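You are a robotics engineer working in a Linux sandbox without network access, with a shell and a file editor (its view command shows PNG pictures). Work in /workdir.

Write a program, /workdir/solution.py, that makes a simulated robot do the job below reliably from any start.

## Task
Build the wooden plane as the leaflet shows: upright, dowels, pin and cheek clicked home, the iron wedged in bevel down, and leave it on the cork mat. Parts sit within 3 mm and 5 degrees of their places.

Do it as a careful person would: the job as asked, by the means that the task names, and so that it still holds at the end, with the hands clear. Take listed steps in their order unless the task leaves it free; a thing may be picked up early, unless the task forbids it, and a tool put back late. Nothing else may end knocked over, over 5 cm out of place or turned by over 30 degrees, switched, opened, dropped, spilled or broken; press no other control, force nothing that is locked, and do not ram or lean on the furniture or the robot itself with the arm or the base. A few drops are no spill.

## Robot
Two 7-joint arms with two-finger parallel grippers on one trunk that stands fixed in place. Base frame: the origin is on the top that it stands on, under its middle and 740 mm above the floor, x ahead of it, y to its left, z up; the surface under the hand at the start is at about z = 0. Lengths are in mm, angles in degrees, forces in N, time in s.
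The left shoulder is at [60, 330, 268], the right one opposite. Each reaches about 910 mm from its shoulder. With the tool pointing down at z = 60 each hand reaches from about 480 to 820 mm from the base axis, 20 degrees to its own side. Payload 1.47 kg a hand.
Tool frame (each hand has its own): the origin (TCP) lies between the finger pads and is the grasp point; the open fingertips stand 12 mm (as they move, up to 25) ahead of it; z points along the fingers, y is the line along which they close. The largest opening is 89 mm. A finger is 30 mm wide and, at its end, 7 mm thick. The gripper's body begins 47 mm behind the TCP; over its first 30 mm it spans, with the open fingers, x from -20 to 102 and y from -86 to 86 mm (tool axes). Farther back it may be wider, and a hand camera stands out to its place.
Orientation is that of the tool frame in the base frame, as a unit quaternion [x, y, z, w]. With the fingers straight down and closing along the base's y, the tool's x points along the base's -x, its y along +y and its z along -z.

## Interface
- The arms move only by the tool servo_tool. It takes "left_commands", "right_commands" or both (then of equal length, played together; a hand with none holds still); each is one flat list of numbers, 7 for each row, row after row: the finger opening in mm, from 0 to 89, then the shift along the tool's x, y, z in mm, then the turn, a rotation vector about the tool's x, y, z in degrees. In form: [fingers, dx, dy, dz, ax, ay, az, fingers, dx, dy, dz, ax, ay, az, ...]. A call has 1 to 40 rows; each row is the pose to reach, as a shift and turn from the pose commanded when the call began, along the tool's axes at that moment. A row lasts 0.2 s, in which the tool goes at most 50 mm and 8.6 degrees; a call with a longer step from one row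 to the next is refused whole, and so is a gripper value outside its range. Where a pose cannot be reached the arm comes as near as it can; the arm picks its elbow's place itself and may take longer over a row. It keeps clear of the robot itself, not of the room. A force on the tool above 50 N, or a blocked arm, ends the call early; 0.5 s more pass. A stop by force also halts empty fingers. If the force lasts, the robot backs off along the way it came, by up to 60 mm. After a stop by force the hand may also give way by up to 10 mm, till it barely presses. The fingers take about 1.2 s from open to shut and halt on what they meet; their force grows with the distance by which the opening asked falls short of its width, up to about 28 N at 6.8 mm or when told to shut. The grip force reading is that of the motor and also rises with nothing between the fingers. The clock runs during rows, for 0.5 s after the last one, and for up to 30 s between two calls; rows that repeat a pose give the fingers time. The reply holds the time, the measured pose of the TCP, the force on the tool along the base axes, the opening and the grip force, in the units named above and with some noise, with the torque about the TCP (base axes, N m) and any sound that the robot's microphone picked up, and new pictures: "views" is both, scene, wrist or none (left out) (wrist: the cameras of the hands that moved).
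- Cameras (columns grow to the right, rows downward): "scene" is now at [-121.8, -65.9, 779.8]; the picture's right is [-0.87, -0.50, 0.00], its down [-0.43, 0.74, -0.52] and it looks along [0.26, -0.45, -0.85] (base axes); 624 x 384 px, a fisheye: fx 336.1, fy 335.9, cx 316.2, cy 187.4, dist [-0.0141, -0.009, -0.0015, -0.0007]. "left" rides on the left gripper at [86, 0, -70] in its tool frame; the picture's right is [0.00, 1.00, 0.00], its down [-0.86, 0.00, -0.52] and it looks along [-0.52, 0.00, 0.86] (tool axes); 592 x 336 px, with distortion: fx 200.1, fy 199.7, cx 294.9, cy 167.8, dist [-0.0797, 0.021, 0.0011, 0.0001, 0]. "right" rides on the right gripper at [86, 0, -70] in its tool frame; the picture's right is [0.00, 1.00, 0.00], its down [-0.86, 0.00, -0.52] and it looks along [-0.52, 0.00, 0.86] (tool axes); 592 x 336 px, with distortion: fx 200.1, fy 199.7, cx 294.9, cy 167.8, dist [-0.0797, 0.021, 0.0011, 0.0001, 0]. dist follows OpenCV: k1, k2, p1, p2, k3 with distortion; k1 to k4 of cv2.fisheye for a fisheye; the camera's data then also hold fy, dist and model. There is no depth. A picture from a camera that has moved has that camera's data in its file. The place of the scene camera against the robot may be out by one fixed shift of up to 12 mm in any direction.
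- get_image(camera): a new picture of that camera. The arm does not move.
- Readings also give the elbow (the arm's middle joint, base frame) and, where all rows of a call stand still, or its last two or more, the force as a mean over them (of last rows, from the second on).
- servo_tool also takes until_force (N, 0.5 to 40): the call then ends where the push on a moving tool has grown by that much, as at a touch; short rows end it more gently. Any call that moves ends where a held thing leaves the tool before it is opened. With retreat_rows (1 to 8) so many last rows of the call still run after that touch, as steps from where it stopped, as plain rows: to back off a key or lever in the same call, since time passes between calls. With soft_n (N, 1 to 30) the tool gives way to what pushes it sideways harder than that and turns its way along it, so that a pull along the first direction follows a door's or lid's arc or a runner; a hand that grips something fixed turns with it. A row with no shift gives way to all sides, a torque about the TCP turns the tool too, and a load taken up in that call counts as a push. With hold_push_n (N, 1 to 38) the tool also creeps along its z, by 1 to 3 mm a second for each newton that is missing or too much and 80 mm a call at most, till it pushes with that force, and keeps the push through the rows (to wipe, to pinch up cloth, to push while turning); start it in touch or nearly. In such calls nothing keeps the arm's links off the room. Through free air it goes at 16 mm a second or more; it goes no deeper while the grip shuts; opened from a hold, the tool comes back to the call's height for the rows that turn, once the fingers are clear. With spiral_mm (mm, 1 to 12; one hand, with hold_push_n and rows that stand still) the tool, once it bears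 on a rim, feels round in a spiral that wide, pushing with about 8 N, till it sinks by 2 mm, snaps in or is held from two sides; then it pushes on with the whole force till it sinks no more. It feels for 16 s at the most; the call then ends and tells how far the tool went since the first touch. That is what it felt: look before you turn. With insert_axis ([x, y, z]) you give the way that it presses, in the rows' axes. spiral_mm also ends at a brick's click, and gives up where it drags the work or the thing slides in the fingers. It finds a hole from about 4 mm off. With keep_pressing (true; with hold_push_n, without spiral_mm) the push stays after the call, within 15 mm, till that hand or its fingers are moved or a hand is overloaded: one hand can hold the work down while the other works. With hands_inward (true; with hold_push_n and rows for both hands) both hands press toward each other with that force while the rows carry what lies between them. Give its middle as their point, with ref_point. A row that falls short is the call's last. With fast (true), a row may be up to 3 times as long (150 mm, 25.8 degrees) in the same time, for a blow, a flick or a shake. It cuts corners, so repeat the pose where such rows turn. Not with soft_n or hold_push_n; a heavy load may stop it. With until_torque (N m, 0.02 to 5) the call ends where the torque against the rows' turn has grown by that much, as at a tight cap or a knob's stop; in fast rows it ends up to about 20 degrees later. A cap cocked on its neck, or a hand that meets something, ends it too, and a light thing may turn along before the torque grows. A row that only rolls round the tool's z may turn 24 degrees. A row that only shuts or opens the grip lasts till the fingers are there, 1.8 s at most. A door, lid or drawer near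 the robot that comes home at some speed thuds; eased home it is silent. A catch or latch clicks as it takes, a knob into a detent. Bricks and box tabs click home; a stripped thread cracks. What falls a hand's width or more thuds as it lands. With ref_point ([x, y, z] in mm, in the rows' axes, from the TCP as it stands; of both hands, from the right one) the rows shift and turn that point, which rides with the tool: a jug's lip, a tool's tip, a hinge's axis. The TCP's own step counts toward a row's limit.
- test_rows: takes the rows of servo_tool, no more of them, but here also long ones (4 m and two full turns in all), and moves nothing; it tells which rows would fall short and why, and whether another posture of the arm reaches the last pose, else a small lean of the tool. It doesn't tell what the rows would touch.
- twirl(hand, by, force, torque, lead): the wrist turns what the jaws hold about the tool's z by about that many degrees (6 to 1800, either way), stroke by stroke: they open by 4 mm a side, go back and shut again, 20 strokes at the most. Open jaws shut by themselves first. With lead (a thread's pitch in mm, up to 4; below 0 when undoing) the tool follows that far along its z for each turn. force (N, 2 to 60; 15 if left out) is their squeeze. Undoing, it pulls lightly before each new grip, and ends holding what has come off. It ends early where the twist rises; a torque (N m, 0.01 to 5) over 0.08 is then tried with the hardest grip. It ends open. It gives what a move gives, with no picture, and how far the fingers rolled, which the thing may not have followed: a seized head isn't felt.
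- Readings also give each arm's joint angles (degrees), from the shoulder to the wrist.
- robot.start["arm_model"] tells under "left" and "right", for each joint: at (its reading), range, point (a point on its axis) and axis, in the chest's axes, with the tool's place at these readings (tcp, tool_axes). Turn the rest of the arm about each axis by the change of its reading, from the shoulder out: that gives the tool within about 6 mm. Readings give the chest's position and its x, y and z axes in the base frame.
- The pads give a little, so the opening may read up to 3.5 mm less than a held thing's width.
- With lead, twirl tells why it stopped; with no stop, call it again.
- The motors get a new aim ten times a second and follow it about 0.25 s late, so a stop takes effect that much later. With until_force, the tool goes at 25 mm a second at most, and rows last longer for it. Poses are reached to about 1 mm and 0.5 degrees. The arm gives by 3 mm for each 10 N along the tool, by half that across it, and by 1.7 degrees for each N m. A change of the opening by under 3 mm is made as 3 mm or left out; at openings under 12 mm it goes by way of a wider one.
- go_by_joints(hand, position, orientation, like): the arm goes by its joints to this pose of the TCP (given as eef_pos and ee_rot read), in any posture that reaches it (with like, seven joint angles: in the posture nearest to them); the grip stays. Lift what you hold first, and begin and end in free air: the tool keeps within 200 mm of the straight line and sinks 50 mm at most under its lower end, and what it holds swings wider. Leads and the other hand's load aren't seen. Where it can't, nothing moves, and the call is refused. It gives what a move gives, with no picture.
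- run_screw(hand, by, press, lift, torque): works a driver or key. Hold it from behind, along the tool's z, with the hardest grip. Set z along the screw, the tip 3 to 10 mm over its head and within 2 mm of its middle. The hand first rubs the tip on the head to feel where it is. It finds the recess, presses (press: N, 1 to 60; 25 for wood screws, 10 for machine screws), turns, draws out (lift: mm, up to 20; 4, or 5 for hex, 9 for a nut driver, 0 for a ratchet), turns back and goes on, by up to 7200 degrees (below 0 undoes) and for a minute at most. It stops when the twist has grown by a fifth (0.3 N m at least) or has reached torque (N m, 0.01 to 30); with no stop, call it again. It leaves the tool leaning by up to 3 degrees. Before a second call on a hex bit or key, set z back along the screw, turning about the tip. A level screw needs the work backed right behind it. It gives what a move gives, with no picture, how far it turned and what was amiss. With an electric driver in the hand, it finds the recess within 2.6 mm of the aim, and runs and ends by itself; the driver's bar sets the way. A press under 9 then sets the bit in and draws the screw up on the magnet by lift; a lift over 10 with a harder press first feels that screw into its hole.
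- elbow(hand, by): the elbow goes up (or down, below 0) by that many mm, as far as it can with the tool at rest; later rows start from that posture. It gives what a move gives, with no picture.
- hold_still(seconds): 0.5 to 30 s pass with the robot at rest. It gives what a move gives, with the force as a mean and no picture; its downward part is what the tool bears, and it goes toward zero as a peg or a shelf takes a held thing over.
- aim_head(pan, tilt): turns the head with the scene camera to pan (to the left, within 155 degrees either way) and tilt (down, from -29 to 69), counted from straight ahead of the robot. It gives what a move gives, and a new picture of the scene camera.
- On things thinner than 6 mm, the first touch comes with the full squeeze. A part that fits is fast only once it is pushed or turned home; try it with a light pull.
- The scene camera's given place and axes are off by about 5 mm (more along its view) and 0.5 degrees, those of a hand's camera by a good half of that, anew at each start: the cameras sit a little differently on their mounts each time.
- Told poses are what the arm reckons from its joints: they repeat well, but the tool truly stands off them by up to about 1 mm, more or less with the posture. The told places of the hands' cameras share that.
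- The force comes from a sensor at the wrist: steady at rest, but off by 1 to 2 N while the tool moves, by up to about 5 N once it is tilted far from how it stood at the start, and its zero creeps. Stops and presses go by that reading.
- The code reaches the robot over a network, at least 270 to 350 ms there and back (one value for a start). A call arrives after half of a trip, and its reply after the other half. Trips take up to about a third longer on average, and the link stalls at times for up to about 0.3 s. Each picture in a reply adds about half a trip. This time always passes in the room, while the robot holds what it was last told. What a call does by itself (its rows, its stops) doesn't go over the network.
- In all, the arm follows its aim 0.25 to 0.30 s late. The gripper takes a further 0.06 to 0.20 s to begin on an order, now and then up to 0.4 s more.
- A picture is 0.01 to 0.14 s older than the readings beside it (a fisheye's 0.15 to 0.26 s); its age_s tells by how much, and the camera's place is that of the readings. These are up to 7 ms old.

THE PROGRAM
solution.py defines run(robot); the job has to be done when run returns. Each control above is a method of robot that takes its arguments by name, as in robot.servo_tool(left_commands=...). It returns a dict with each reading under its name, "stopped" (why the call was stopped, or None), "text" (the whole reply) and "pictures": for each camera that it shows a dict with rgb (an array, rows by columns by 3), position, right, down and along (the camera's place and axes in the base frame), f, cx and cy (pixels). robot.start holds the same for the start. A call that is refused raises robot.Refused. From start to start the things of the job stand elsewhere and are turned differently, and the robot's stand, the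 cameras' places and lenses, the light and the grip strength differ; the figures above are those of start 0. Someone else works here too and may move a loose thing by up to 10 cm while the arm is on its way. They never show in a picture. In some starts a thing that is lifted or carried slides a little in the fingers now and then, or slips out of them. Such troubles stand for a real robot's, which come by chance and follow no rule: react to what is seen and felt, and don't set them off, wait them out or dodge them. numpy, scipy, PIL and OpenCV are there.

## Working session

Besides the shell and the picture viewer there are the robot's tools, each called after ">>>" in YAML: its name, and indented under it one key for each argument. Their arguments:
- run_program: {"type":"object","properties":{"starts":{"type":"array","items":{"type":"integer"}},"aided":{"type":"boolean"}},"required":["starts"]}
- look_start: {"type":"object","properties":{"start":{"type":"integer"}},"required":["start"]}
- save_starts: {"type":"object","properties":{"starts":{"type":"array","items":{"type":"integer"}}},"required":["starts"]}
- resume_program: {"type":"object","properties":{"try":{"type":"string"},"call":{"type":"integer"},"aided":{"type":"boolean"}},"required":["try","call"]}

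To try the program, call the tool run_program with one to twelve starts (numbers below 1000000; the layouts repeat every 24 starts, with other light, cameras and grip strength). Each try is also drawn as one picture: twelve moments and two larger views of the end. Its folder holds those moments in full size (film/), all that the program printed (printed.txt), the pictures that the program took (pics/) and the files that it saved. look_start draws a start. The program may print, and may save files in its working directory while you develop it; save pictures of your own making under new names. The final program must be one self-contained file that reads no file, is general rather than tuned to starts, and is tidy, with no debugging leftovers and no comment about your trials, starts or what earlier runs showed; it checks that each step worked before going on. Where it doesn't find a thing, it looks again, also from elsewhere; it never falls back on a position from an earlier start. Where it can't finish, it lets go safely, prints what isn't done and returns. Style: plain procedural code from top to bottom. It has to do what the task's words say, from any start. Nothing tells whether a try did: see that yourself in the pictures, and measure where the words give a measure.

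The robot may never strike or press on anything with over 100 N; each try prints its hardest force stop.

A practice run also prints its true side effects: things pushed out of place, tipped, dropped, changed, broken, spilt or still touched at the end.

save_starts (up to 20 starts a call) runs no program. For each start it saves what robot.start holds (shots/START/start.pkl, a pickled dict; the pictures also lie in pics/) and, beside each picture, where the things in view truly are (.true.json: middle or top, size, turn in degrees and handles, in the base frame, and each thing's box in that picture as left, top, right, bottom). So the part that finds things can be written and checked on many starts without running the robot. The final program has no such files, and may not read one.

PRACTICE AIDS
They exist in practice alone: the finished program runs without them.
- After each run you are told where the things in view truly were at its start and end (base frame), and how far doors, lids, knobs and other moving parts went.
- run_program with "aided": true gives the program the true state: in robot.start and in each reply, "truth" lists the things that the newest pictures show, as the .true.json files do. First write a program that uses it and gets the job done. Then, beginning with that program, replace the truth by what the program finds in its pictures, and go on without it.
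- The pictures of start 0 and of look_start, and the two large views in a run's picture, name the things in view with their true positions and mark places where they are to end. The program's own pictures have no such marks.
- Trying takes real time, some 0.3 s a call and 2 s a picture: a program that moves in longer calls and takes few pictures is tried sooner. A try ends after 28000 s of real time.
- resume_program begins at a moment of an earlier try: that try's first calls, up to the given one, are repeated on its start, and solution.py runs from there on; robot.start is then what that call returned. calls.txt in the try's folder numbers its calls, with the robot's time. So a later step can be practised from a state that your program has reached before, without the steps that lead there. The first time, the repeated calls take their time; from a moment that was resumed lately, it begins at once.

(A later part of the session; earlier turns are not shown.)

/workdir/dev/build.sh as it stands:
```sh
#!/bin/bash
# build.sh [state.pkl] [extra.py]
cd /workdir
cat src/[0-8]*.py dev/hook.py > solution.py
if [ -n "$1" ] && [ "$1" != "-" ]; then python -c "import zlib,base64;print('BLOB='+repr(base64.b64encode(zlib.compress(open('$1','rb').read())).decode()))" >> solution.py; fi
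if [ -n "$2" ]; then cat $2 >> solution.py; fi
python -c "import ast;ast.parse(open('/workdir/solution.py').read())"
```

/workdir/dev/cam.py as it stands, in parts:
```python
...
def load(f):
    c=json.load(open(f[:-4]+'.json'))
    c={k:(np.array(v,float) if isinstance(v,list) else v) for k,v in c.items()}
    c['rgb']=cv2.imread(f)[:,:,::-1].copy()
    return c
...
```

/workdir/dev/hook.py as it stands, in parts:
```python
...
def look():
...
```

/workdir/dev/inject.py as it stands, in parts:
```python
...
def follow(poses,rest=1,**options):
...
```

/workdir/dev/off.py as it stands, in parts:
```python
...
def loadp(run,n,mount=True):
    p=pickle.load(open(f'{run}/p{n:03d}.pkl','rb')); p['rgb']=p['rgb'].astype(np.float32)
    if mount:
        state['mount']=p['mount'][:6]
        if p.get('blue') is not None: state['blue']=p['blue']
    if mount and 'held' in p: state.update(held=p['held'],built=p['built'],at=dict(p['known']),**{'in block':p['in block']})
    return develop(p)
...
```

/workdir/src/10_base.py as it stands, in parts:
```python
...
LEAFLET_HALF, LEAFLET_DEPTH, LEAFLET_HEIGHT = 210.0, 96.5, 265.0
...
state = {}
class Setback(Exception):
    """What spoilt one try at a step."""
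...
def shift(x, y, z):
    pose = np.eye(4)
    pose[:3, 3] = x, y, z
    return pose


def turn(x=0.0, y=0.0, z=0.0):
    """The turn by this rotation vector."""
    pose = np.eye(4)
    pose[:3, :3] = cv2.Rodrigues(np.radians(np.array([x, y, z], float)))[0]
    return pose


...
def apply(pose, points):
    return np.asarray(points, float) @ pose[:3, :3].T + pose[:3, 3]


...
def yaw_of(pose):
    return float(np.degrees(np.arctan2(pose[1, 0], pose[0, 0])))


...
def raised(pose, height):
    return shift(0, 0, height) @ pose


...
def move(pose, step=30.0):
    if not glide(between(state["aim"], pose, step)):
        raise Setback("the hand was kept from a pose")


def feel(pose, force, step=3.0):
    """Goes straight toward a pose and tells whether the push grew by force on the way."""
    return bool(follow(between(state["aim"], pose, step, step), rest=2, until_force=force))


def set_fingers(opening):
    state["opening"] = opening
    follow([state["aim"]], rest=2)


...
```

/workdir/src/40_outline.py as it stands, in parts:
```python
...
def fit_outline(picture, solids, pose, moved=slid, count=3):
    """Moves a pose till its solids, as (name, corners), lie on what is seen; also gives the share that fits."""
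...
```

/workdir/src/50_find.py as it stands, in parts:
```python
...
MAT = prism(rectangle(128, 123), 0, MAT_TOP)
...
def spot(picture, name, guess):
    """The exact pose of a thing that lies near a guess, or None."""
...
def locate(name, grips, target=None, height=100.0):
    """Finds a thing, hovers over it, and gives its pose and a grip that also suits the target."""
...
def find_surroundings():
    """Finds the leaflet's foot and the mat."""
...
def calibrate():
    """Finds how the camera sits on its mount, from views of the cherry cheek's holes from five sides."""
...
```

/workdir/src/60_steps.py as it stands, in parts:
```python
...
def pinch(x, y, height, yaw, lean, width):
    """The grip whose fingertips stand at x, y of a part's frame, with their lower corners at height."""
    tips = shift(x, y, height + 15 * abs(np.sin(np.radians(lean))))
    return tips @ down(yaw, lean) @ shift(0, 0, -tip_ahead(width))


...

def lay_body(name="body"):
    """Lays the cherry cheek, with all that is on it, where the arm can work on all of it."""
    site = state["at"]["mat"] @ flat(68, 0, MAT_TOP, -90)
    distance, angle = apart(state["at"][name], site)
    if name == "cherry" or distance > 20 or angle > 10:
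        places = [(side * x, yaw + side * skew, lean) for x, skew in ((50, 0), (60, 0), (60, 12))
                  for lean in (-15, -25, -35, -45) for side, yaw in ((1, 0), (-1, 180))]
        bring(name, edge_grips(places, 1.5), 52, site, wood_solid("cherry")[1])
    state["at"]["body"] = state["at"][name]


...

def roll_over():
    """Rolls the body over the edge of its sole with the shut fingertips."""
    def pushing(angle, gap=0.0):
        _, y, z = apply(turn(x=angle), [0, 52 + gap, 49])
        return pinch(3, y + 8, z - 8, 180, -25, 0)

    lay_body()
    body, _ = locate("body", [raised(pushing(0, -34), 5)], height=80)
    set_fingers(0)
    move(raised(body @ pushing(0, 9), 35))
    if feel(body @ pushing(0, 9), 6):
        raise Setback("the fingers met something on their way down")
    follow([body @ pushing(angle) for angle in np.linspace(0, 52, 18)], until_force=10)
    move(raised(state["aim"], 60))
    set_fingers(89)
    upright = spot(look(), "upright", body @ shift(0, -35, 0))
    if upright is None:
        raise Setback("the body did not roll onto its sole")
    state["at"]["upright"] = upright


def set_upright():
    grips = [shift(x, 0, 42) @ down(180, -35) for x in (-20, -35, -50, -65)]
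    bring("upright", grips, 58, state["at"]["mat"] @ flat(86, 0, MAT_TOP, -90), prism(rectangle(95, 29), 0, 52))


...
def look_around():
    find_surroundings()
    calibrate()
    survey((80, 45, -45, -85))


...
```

>>> resume_program:
  try: "043_start31"
  call: 287
  aided: true

```text
start 31: the program ran to its end; ended at 592 s after 25 calls; force stops 0; side effects: none; picture: runs/044_start31/film.png
truly, at the start (base frame, mm): cork mat top [165.0, -330.0, 4.0], turned -90.0 degrees; cherry plane cheek middle [224.0, -335.0, 9.0], turned -79.0 degrees; heel block middle [175.0, -120.0, 20.0], turned -105.0 degrees; toe block middle [63.0, -88.0, 20.0], turned -94.0 degrees; thick plane iron middle [277.0, -597.0, 18.0], turned -109.0 degrees; plane wedge middle [211.0, -575.0, 21.0], turned -109.0 degrees; plane dowel middle [271.0, -43.0, 36.0], turned -92.0 degrees; plane dowel middle [270.0, -77.0, 36.0], turned -92.0 degrees; plane dowel middle [268.0, -145.0, 36.0], turned -92.0 degrees; plane dowel middle [267.0, -179.0, 36.0], turned -92.0 degrees; brass cross pin middle [269.0, -111.0, 36.0], turned -92.0 degrees; walnut plane cheek middle [54.0, -595.0, 5.0], turned -99.0 degrees; wooden plane leaflet middle [451.0, -280.0, 133.0], turned -83.0 degrees; dowel block middle [269.0, -111.0, 12.0], turned -92.0 degrees; ribbed rest middle [244.0, -586.0, 8.0], turned -109.0 degrees; raised panel middle [225.0, 108.0, 9.0], turned -90.0 degrees
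truly, at the end (base frame, mm): cork mat top [165.0, -330.0, 4.0], turned -90.0 degrees; cherry plane cheek middle [214.0, -334.0, 30.0], turned -90.0 degrees; heel block middle [189.0, -297.0, 30.0], turned -90.0 degrees; toe block middle [189.0, -395.0, 30.0], turned -90.0 degrees; thick plane iron middle [277.0, -597.0, 18.0], turned -109.0 degrees; plane wedge middle [211.0, -575.0, 21.0], turned -109.0 degrees; plane dowel middle [188.0, -262.0, 28.0], turned -90.0 degrees; plane dowel middle [188.0, -308.0, 20.0], turned -90.0 degrees; plane dowel middle [187.0, -388.0, 19.0], turned -90.0 degrees; plane dowel middle [187.0, -410.0, 35.0], turned 90.0 degrees; brass cross pin middle [188.0, -341.0, 39.0], turned -90.0 degrees; walnut plane cheek middle [165.0, -334.0, 31.0], turned -90.0 degrees; wooden plane leaflet middle [451.0, -280.0, 133.0], turned -83.0 degrees; dowel block middle [267.0, -112.0, 12.0], turned -92.0 degrees; ribbed rest middle [244.0, -586.0, 8.0], turned -109.0 degrees; panelled door leaflet middle [479.0, 420.0, 133.0], turned -90.0 degrees
```

```bash
cd /workdir && grep -E ">>|roll_over" runs/044_start31/log.txt | grep -v look | cut -c1-150
```

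```text
293 set_fingers<roll_over  t563 [254.2, -325.0, 157.8] F [0.0, -0.3, 0.0] w 0.0 q 56 -53 -27 165 -39 86 143  
294 move<roll_over  t564 [299.3, -326.0, 108.0] F [-0.3, -0.3, -0.1] w 0.0 q 58 -36 -39 163 -47 69 145  
295 feel<roll_over {'until_force': 6} t568 [299.1, -326.6, 72.8] F [0.0, -0.2, -0.2] w 0.0 q 58 -27 -42 165 -50 59 147  
>> cherry [257.0, -334.0, 9.0] -90.0 0 [4.0, 13.0] F [ 0.  -0.2 -0.2]
297 roll_over {'until_force': 10} t570 [290.5, -326.1, 73.0] F [1.2, 0.6, 0.0] w 0.0 q 57 -30 -41 167 -50 60 148  
>> angle 0
>> cherry [251.0, -334.0, 9.0] -90.0 0 [4.0, 13.0] F [1.2 0.6 0. ]
299 roll_over {'until_force': 10} t573 [280.4, -325.9, 81.3] F [1.2, -0.2, -0.2] w 0.0 q 57 -34 -40 168 -49 64 148  
>> angle 10
>> cherry [248.0, -333.0, 12.0] -90.0 8 [4.0, 20.0] F [ 1.2 -0.2 -0.2]
301 roll_over {'until_force': 10} t575 [269.9, -326.0, 88.2] F [0.6, -0.5, 0.0] w 0.0 q 56 -39 -37 169 -48 67 148  
>> angle 20
>> cherry [247.0, -333.0, 16.0] -89.0 16 [4.0, 27.0] F [ 0.6 -0.5  0. ]
303 roll_over {'until_force': 10} t578 [258.9, -326.2, 92.6] F [0.6, -0.4, 0.0] w 0.0 q 55 -42 -35 171 -47 70 148  
>> angle 30
>> cherry [244.0, -333.0, 19.0] -89.0 25 [4.0, 34.0] F [ 0.6 -0.4  0. ]
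305 roll_over {'until_force': 10} t580 [246.6, -325.3, 95.3] F [-0.1, -0.4, -0.3] w 0.0 q 56 -46 -33 172 -46 73 148  
>> angle 40
>> cherry [241.0, -333.0, 23.0] -89.0 35 [4.0, 41.0] F [-0.1 -0.4 -0.3]
307 roll_over {'until_force': 10} t583 [231.8, -325.1, 95.4] F [-0.2, -0.2, -0.5] w 0.0 q 55 -51 -31 175 -44 76 149  
>> angle 52
>> cherry [214.0, -334.0, 30.0] -90.0 90 [4.0, 57.0] F [-0.2 -0.2 -0.5]
309 move<roll_over  t585 [231.6, -325.2, 155.1] F [0.0, -0.2, -0.3] w 0.0 q 57 -59 -24 168 -37 90 145  
>> cherry [214.0, -334.0, 30.0] -90.0 90 [4.0, 57.0] F [ 0.  -0.2 -0.3]
```

```bash
cd /workdir && python - <<'EOF'
p='src/60_steps.py'; s=open(p).read()
s=s.replace('''def lay_body(name="body"):''','''def lay_body(name="body", slack=20):''').replace('''if name == "cherry" or distance > 20 or angle > 10:''','''if name == "cherry" or distance > slack or angle > 10:''')
a=s.index('def roll_over():'); b=s.index('def set_upright')
s=s[:a]+'''def roll_over():
    """Rolls the body over the edge of its sole with the shut fingertips, which stroke up its top as they push."""
    def pushing(angle, gap):
        _, y, z = apply(turn(x=angle), [0, 52, 49])
        return pinch(3, y + gap, z - 8, 180, -25, 0)

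    locate("body", [pushing(0, -26)], height=85)
    lay_body(slack=12)
    body, _ = locate("body", [pushing(0, -26)], height=85)
    set_fingers(0)
    move(raised(body @ pushing(0, 18), 35))
    if feel(body @ pushing(0, 18), 6):
        raise Setback("the fingers met something on their way down")
    follow([body @ pushing(angle, np.interp(angle, (0, 30), (16, 8))) for angle in np.linspace(0, 55, 19)], until_force=10)
    move(raised(state["aim"], 60))
    set_fingers(89)
    upright = spot(look(), "upright", body @ shift(0, -33, 0))
    if upright is None:
        raise Setback("the body did not roll onto its sole")
    state["at"]["upright"] = upright


'''+s[b:]
open(p,'w').write(s)
EOF
cat > /tmp/x.py <<'EOF'
LAST=12
_lb=lay_body
def lay_body(name="body",slack=20): _lb(name,1)
EOF
dev/build.sh runs/043_start31/state_10.pkl /tmp/x.py
```

```text
(no output)
```

>>> resume_program:
  try: "043_start31"
  call: 287
  aided: true

```text
start 31: the program ran to its end; ended at 641 s after 43 calls; force stops 0; side effects: none; picture: runs/045_start31/film.png
truly, at the start (base frame, mm): cork mat top [165.0, -330.0, 4.0], turned -90.0 degrees; cherry plane cheek middle [224.0, -335.0, 9.0], turned -79.0 degrees; heel block middle [175.0, -120.0, 20.0], turned -105.0 degrees; toe block middle [63.0, -88.0, 20.0], turned -94.0 degrees; thick plane iron middle [277.0, -597.0, 18.0], turned -109.0 degrees; plane wedge middle [211.0, -575.0, 21.0], turned -109.0 degrees; plane dowel middle [271.0, -43.0, 36.0], turned -92.0 degrees; plane dowel middle [270.0, -77.0, 36.0], turned -92.0 degrees; plane dowel middle [268.0, -145.0, 36.0], turned -92.0 degrees; plane dowel middle [267.0, -179.0, 36.0], turned -92.0 degrees; brass cross pin middle [269.0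, -111.0, 36.0], turned -92.0 degrees; walnut plane cheek middle [54.0, -595.0, 5.0], turned -99.0 degrees; wooden plane leaflet middle [451.0, -280.0, 133.0], turned -83.0 degrees; dowel block middle [269.0, -111.0, 12.0], turned -92.0 degrees; ribbed rest middle [244.0, -586.0, 8.0], turned -109.0 degrees; raised panel middle [225.0, 108.0, 9.0], turned -90.0 degrees
truly, at the end (base frame, mm): cork mat top [165.0, -330.0, 4.0], turned -90.0 degrees; cherry plane cheek middle [272.0, -328.0, 30.0], turned -90.0 degrees; heel block middle [248.0, -291.0, 30.0], turned -90.0 degrees; toe block middle [247.0, -390.0, 30.0], turned -90.0 degrees; thick plane iron middle [277.0, -597.0, 18.0], turned -109.0 degrees; plane wedge middle [211.0, -575.0, 21.0], turned -109.0 degrees; brass cross pin middle [246.0, -335.0, 39.0], turned -90.0 degrees; walnut plane cheek middle [223.0, -328.0, 31.0], turned -90.0 degrees; wooden plane leaflet middle [451.0, -280.0, 133.0], turned -83.0 degrees; dowel block middle [267.0, -112.0, 12.0], turned -92.0 degrees; ribbed rest middle [244.0, -586.0, 8.0], turned -109.0 degrees; panelled door leaflet middle [479.0, 420.0, 133.0], turned -90.0 degrees; raised panel middle [225.0, 200.0, 9.0], turned -90.0 degrees; raised panel middle [225.0, 108.0, 9.0], turned -90.0 degrees
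```

```bash
cd /workdir && grep -vE "look|costs|hole misses" runs/045_start31/log.txt | cut -c1-170 | head -60
```

```text
==== STEP 11 roll the body upright
289 travel<hover_over<search  t557 [255.5, -325.2, 161.9] F [-0.4, -0.4, 0.2] w 88.5 q 56 -54 -27 165 -39 87 143  
290 travel<hover_over<search  t558 [254.1, -324.7, 157.7] F [-0.1, -0.4, 0.1] w 88.5 q 56 -54 -27 166 -39 86 143  
   spot body [ 230.55 -332.04    4.  ] -90.85 share 0.65
   found body [ 230.55 -332.04    4.  ] -90.85 ERR [-0.45  1.58] -0.9
293 test right hand would fall short: row 1 (row 1: joint 2, 4 at its end (1 is at the shoulder); short by 109.0 mm and 135.0 degrees; another posture of the arm reaches 
294 test right hand would fall short: row 1 (row 1: joint 2, 4 at its end (1 is at the shoulder); short by 107.0 mm and 135.0 degrees; another posture of the arm reaches 
295 travel<hover_over<search  t570 [256.0, -391.2, 131.4] F [-0.4, 0.1, 0.3] w 88.5 q 34 -97 -71 161 -50 95 -69  
   spot body [ 230.67 -332.17    4.  ] -90.77 share 0.60
   found body [ 230.67 -332.17    4.  ] -90.77 ERR [-0.34  1.48] -0.8
298 test right hand would fall short: row 1 (row 1: joint 2, 4 at its end (1 is at the shoulder); short by 65.0 mm and 129.0 degrees; another posture of the arm reaches t
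299 travel<hover_over<search  t580 [256.7, -325.2, 157.1] F [0.2, -0.7, -0.4] w 88.5 q 28 -48 -1 168 -24 74 127  
   spot body [ 230.67 -332.04    4.  ] -90.78 share 0.60
   found body [ 230.67 -332.04    4.  ] -90.78 ERR [-0.33  1.6 ] -0.8
302 set_fingers<roll_over  t584 [256.8, -325.2, 157.6] F [-0.1, -0.1, -0.1] w 0.0 q 28 -48 -1 167 -24 74 127  
303 move<roll_over  t586 [300.4, -325.7, 107.4] F [-0.2, -0.4, 0.0] w 0.0 q 23 -28 -3 165 -30 56 131  
304 feel<roll_over {'until_force': 6} t590 [300.8, -325.4, 72.5] F [-0.5, -0.5, -0.1] w 0.0 q 21 -21 -3 167 -34 48 135  
305 roll_over {'until_force': 10} t594 [228.1, -324.4, 94.0] F [-0.2, -0.2, -0.2] w 0.0 q 30 -47 0 178 -24 64 134  
306 move<roll_over  t596 [227.8, -324.5, 154.7] F [-0.1, -0.3, -0.2] w 0.0 q 32 -56 0 171 -21 79 129  
307 set_fingers<roll_over  t599 [227.9, -324.5, 154.6] F [-0.2, -0.1, -0.2] w 88.5 q 32 -56 0 171 -21 79 129  
   spot upright [ 198.54 -331.61    4.  ] -89.90 share 0.73
== dump 11 after call 308
==== STEP 12 set the body square on the mat
311 travel<hover_over<search  t603 [197.5, -281.4, 116.1] F [-0.2, -0.4, -0.2] w 88.5 q 39 -38 14 170 -13 74 145  
   spot upright [ 198.52 -332.35    4.  ] -90.04 share 0.53
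   found upright [ 198.52 -332.35    4.  ] -90.04 ERR [-0.98  0.63] -0.0
314 move<grasp<bring  t606 [198.0, -282.5, 101.1] F [-0.3, -0.1, -0.5] w 73.5 q 38 -35 14 171 -14 70 146  
315 feel<grasp<bring {'until_force': 8} t611 [198.1, -281.9, 45.9] F [-0.7, 0.1, -0.2] w 73.5 q 34 -20 17 173 -19 55 154  
316 set_fingers<grasp<bring  t617 [198.2, -281.8, 46.2] F [0.1, 0.5, 0.7] w 58.1 q 34 -20 17 173 -19 55 154  
317 move<bring<set_upright  t619 [198.4, -281.9, 53.0] F [-0.5, 0.0, -3.7] w 58.1 q 35 -23 17 173 -18 56 152  
318 move<bring<set_upright  t621 [247.9, -277.1, 51.3] F [-0.3, -0.1, -3.6] w 58.1 q 26 -13 15 166 -27 53 153  
319 feel<bring<set_upright {'until_force': 5} t623 [247.6, -276.8, 46.1] F [-0.2, 0.4, -0.4] w 58.1 q 26 -11 15 166 -28 53 154 TOUCH 
320 release<bring<set_upright  t624 [247.3, -276.3, 46.0] F [0.1, 0.2, 0.2] w 58.1 q 26 -11 15 166 -28 53 154  
321 set_fingers<release<bring  t626 [247.3, -276.3, 46.0] F [-0.2, -0.1, -0.2] w 74.5 q 26 -11 15 166 -28 53 154  
322 move<release<bring  t628 [246.6, -276.3, 77.8] F [0.1, 0.0, -0.2] w 74.5 q 28 -20 15 166 -23 59 148  
323 move<release<bring  t630 [247.2, -277.1, 126.1] F [0.0, 0.2, -0.1] w 74.5 q 30 -29 14 163 -19 70 142  
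326 travel<hover_over<search  t632 [247.5, -307.0, 115.6] F [0.1, 0.2, -0.2] w 88.9 q 27 -33 12 168 -22 67 139  
   spot upright [ 247.17 -327.19    4.  ] -90.25 share 0.59
   found upright [ 247.17 -327.19    4.  ] -90.25 ERR [-0.33  0.7 ] -0.2
== dump 12 after call 328
==== DONE
329 travel  t640 [269.8, -329.2, 200.0] F [-0.6, 0.1, 0.3] w 88.9 q 41 -81 -31 168 -36 83 35  
```

```bash
cd /workdir && cat > /tmp/t8.py <<'EOF'
exec(open('/workdir/dev/off.py').read())
for run in sorted(glob.glob('runs/043_*')):
    d=pickle.load(open(run+'/state_00.pkl','rb')); m=d['at']['mat']
    p=loadp(run,1); state['mount']=d['mount']
    f,s=fit_outline(p,[("cork",MAT)],m)
    T=[t for t in p['truth'] if t['name']=='wooden plane leaflet']
    board = [(x, y + back, z) for x in (-LEAFLET_HALF, LEAFLET_HALF) for back in (0, 2) for y, z in ((0, 0), (LEAFLET_DEPTH, LEAFLET_HEIGHT))]
    l0=d['at']['leaflet']; l1=fit_outline(p,[("leaflet",np.array(board))],l0)[0]
    e=lambda l:(apply(l,[0,96.5,0])-T[0]['centre'])[:2] if T else None
    print(run[-7:],m[:2,3],'%.1f'%yaw_of(m),'refit',f[:2,3],'%.1f %.2f'%(yaw_of(f),s),'mount',d['mount'],'leaf',e(l0),e(l1))
EOF
python /tmp/t8.py
```

```text
start24 [ 166.76 -330.24] 0.3 refit [ 165.51 -332.07] 0.4 0.62 mount [ 1.31  0.15 -1.91 -0.2  -0.07 -0.06] leaf [0.8  1.94] [0.04 1.76]
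start25 [ 170.92 -330.03] -0.1 refit [ 166.84 -328.71] -0.4 0.64 mount [ 0.21  2.43 -6.43 -0.41 -0.01  0.37] leaf [5.05 5.1 ] [2.08 0.35]
start26 [ 166.83 -330.09] 0.2 refit [ 166.35 -331.34] 0.3 0.76 mount [ 2.05  1.41  1.42  0.18 -0.   -0.04] leaf [2.69 3.47] [1.87 1.45]
start27 [ 165.25 -333.53] -0.4 refit [ 166.33 -332.55] 0.1 0.68 mount [ 0.06 -0.74  3.18  0.15  0.04 -0.42] leaf [ 1.29 -5.01] [ 1.76 -2.84]
start28 [ 167.91 -331.91] 0.2 refit [ 165.81 -330.32] 0.1 0.82 mount [-1.42  1.94  2.27  0.03  0.09  0.08] leaf [ 3.7  -2.31] [ 1.37 -2.03]
start29 [ 166.33 -330.06] -0.1 refit [ 165.18 -331.12] -0.0 0.61 mount [-1.2  -1.95 -2.29 -0.51  0.16 -0.02] leaf [ 0.35 -0.98] [-0.2  -1.16]
start30 [ 166.81 -327.29] -0.4 refit [ 165.13 -330.25] -0.0 0.79 mount [ 0.34 -0.71  5.6  -0.22  0.62 -0.18] leaf [1.88 4.56] [-0.57 -0.85]
start31 [ 161.93 -327.44] -0.2 refit [ 165.39 -329.  ] -0.1 0.67 mount [ 1.02 -3.96 -0.42 -0.09  0.1  -0.02] leaf [-3.02  2.96] [0.28 1.16]
start32 [ 166.41 -328.73] -0.2 refit [ 166.8  -329.78] -0.3 0.66 mount [ 1.73 -0.11  4.56  0.18  0.19  0.16] leaf [3.43 3.44] [ 2.6  -0.22]
start33 [ 165.9  -333.08] -0.0 refit [ 166.05 -331.29] -0.1 0.77 mount [-2.04 -0.64 -0.19 -0.08  0.03  0.11] leaf [ 0.26 -3.08] [ 0.41 -1.32]
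start34 [ 164.63 -327.7 ] 0.1 refit [ 165.84 -329.96] -0.3 0.69 mount [ 3.43 -1.42 -2.64 -0.08 -0.02  0.45] leaf [-1.26  5.5 ] [ 1.05 -0.16]
start35 [ 167.69 -328.84] -0.1 refit [ 165.99 -329.33] -0.4 0.67 mount [ 0.94 -1.1   1.62 -0.39  0.03  0.47] leaf [3.24 2.73] [ 1.37 -0.04]
```

```bash
cd /workdir && python - <<'EOF'
p='src/60_steps.py'; s=open(p).read()
s=s.replace('''    calibrate()
    survey''','''    calibrate()
    find_surroundings()
    survey''')
open(p,'w').write(s)
EOF
dev/build.sh; cp -r src src_v5
```

```text
(no output)
```

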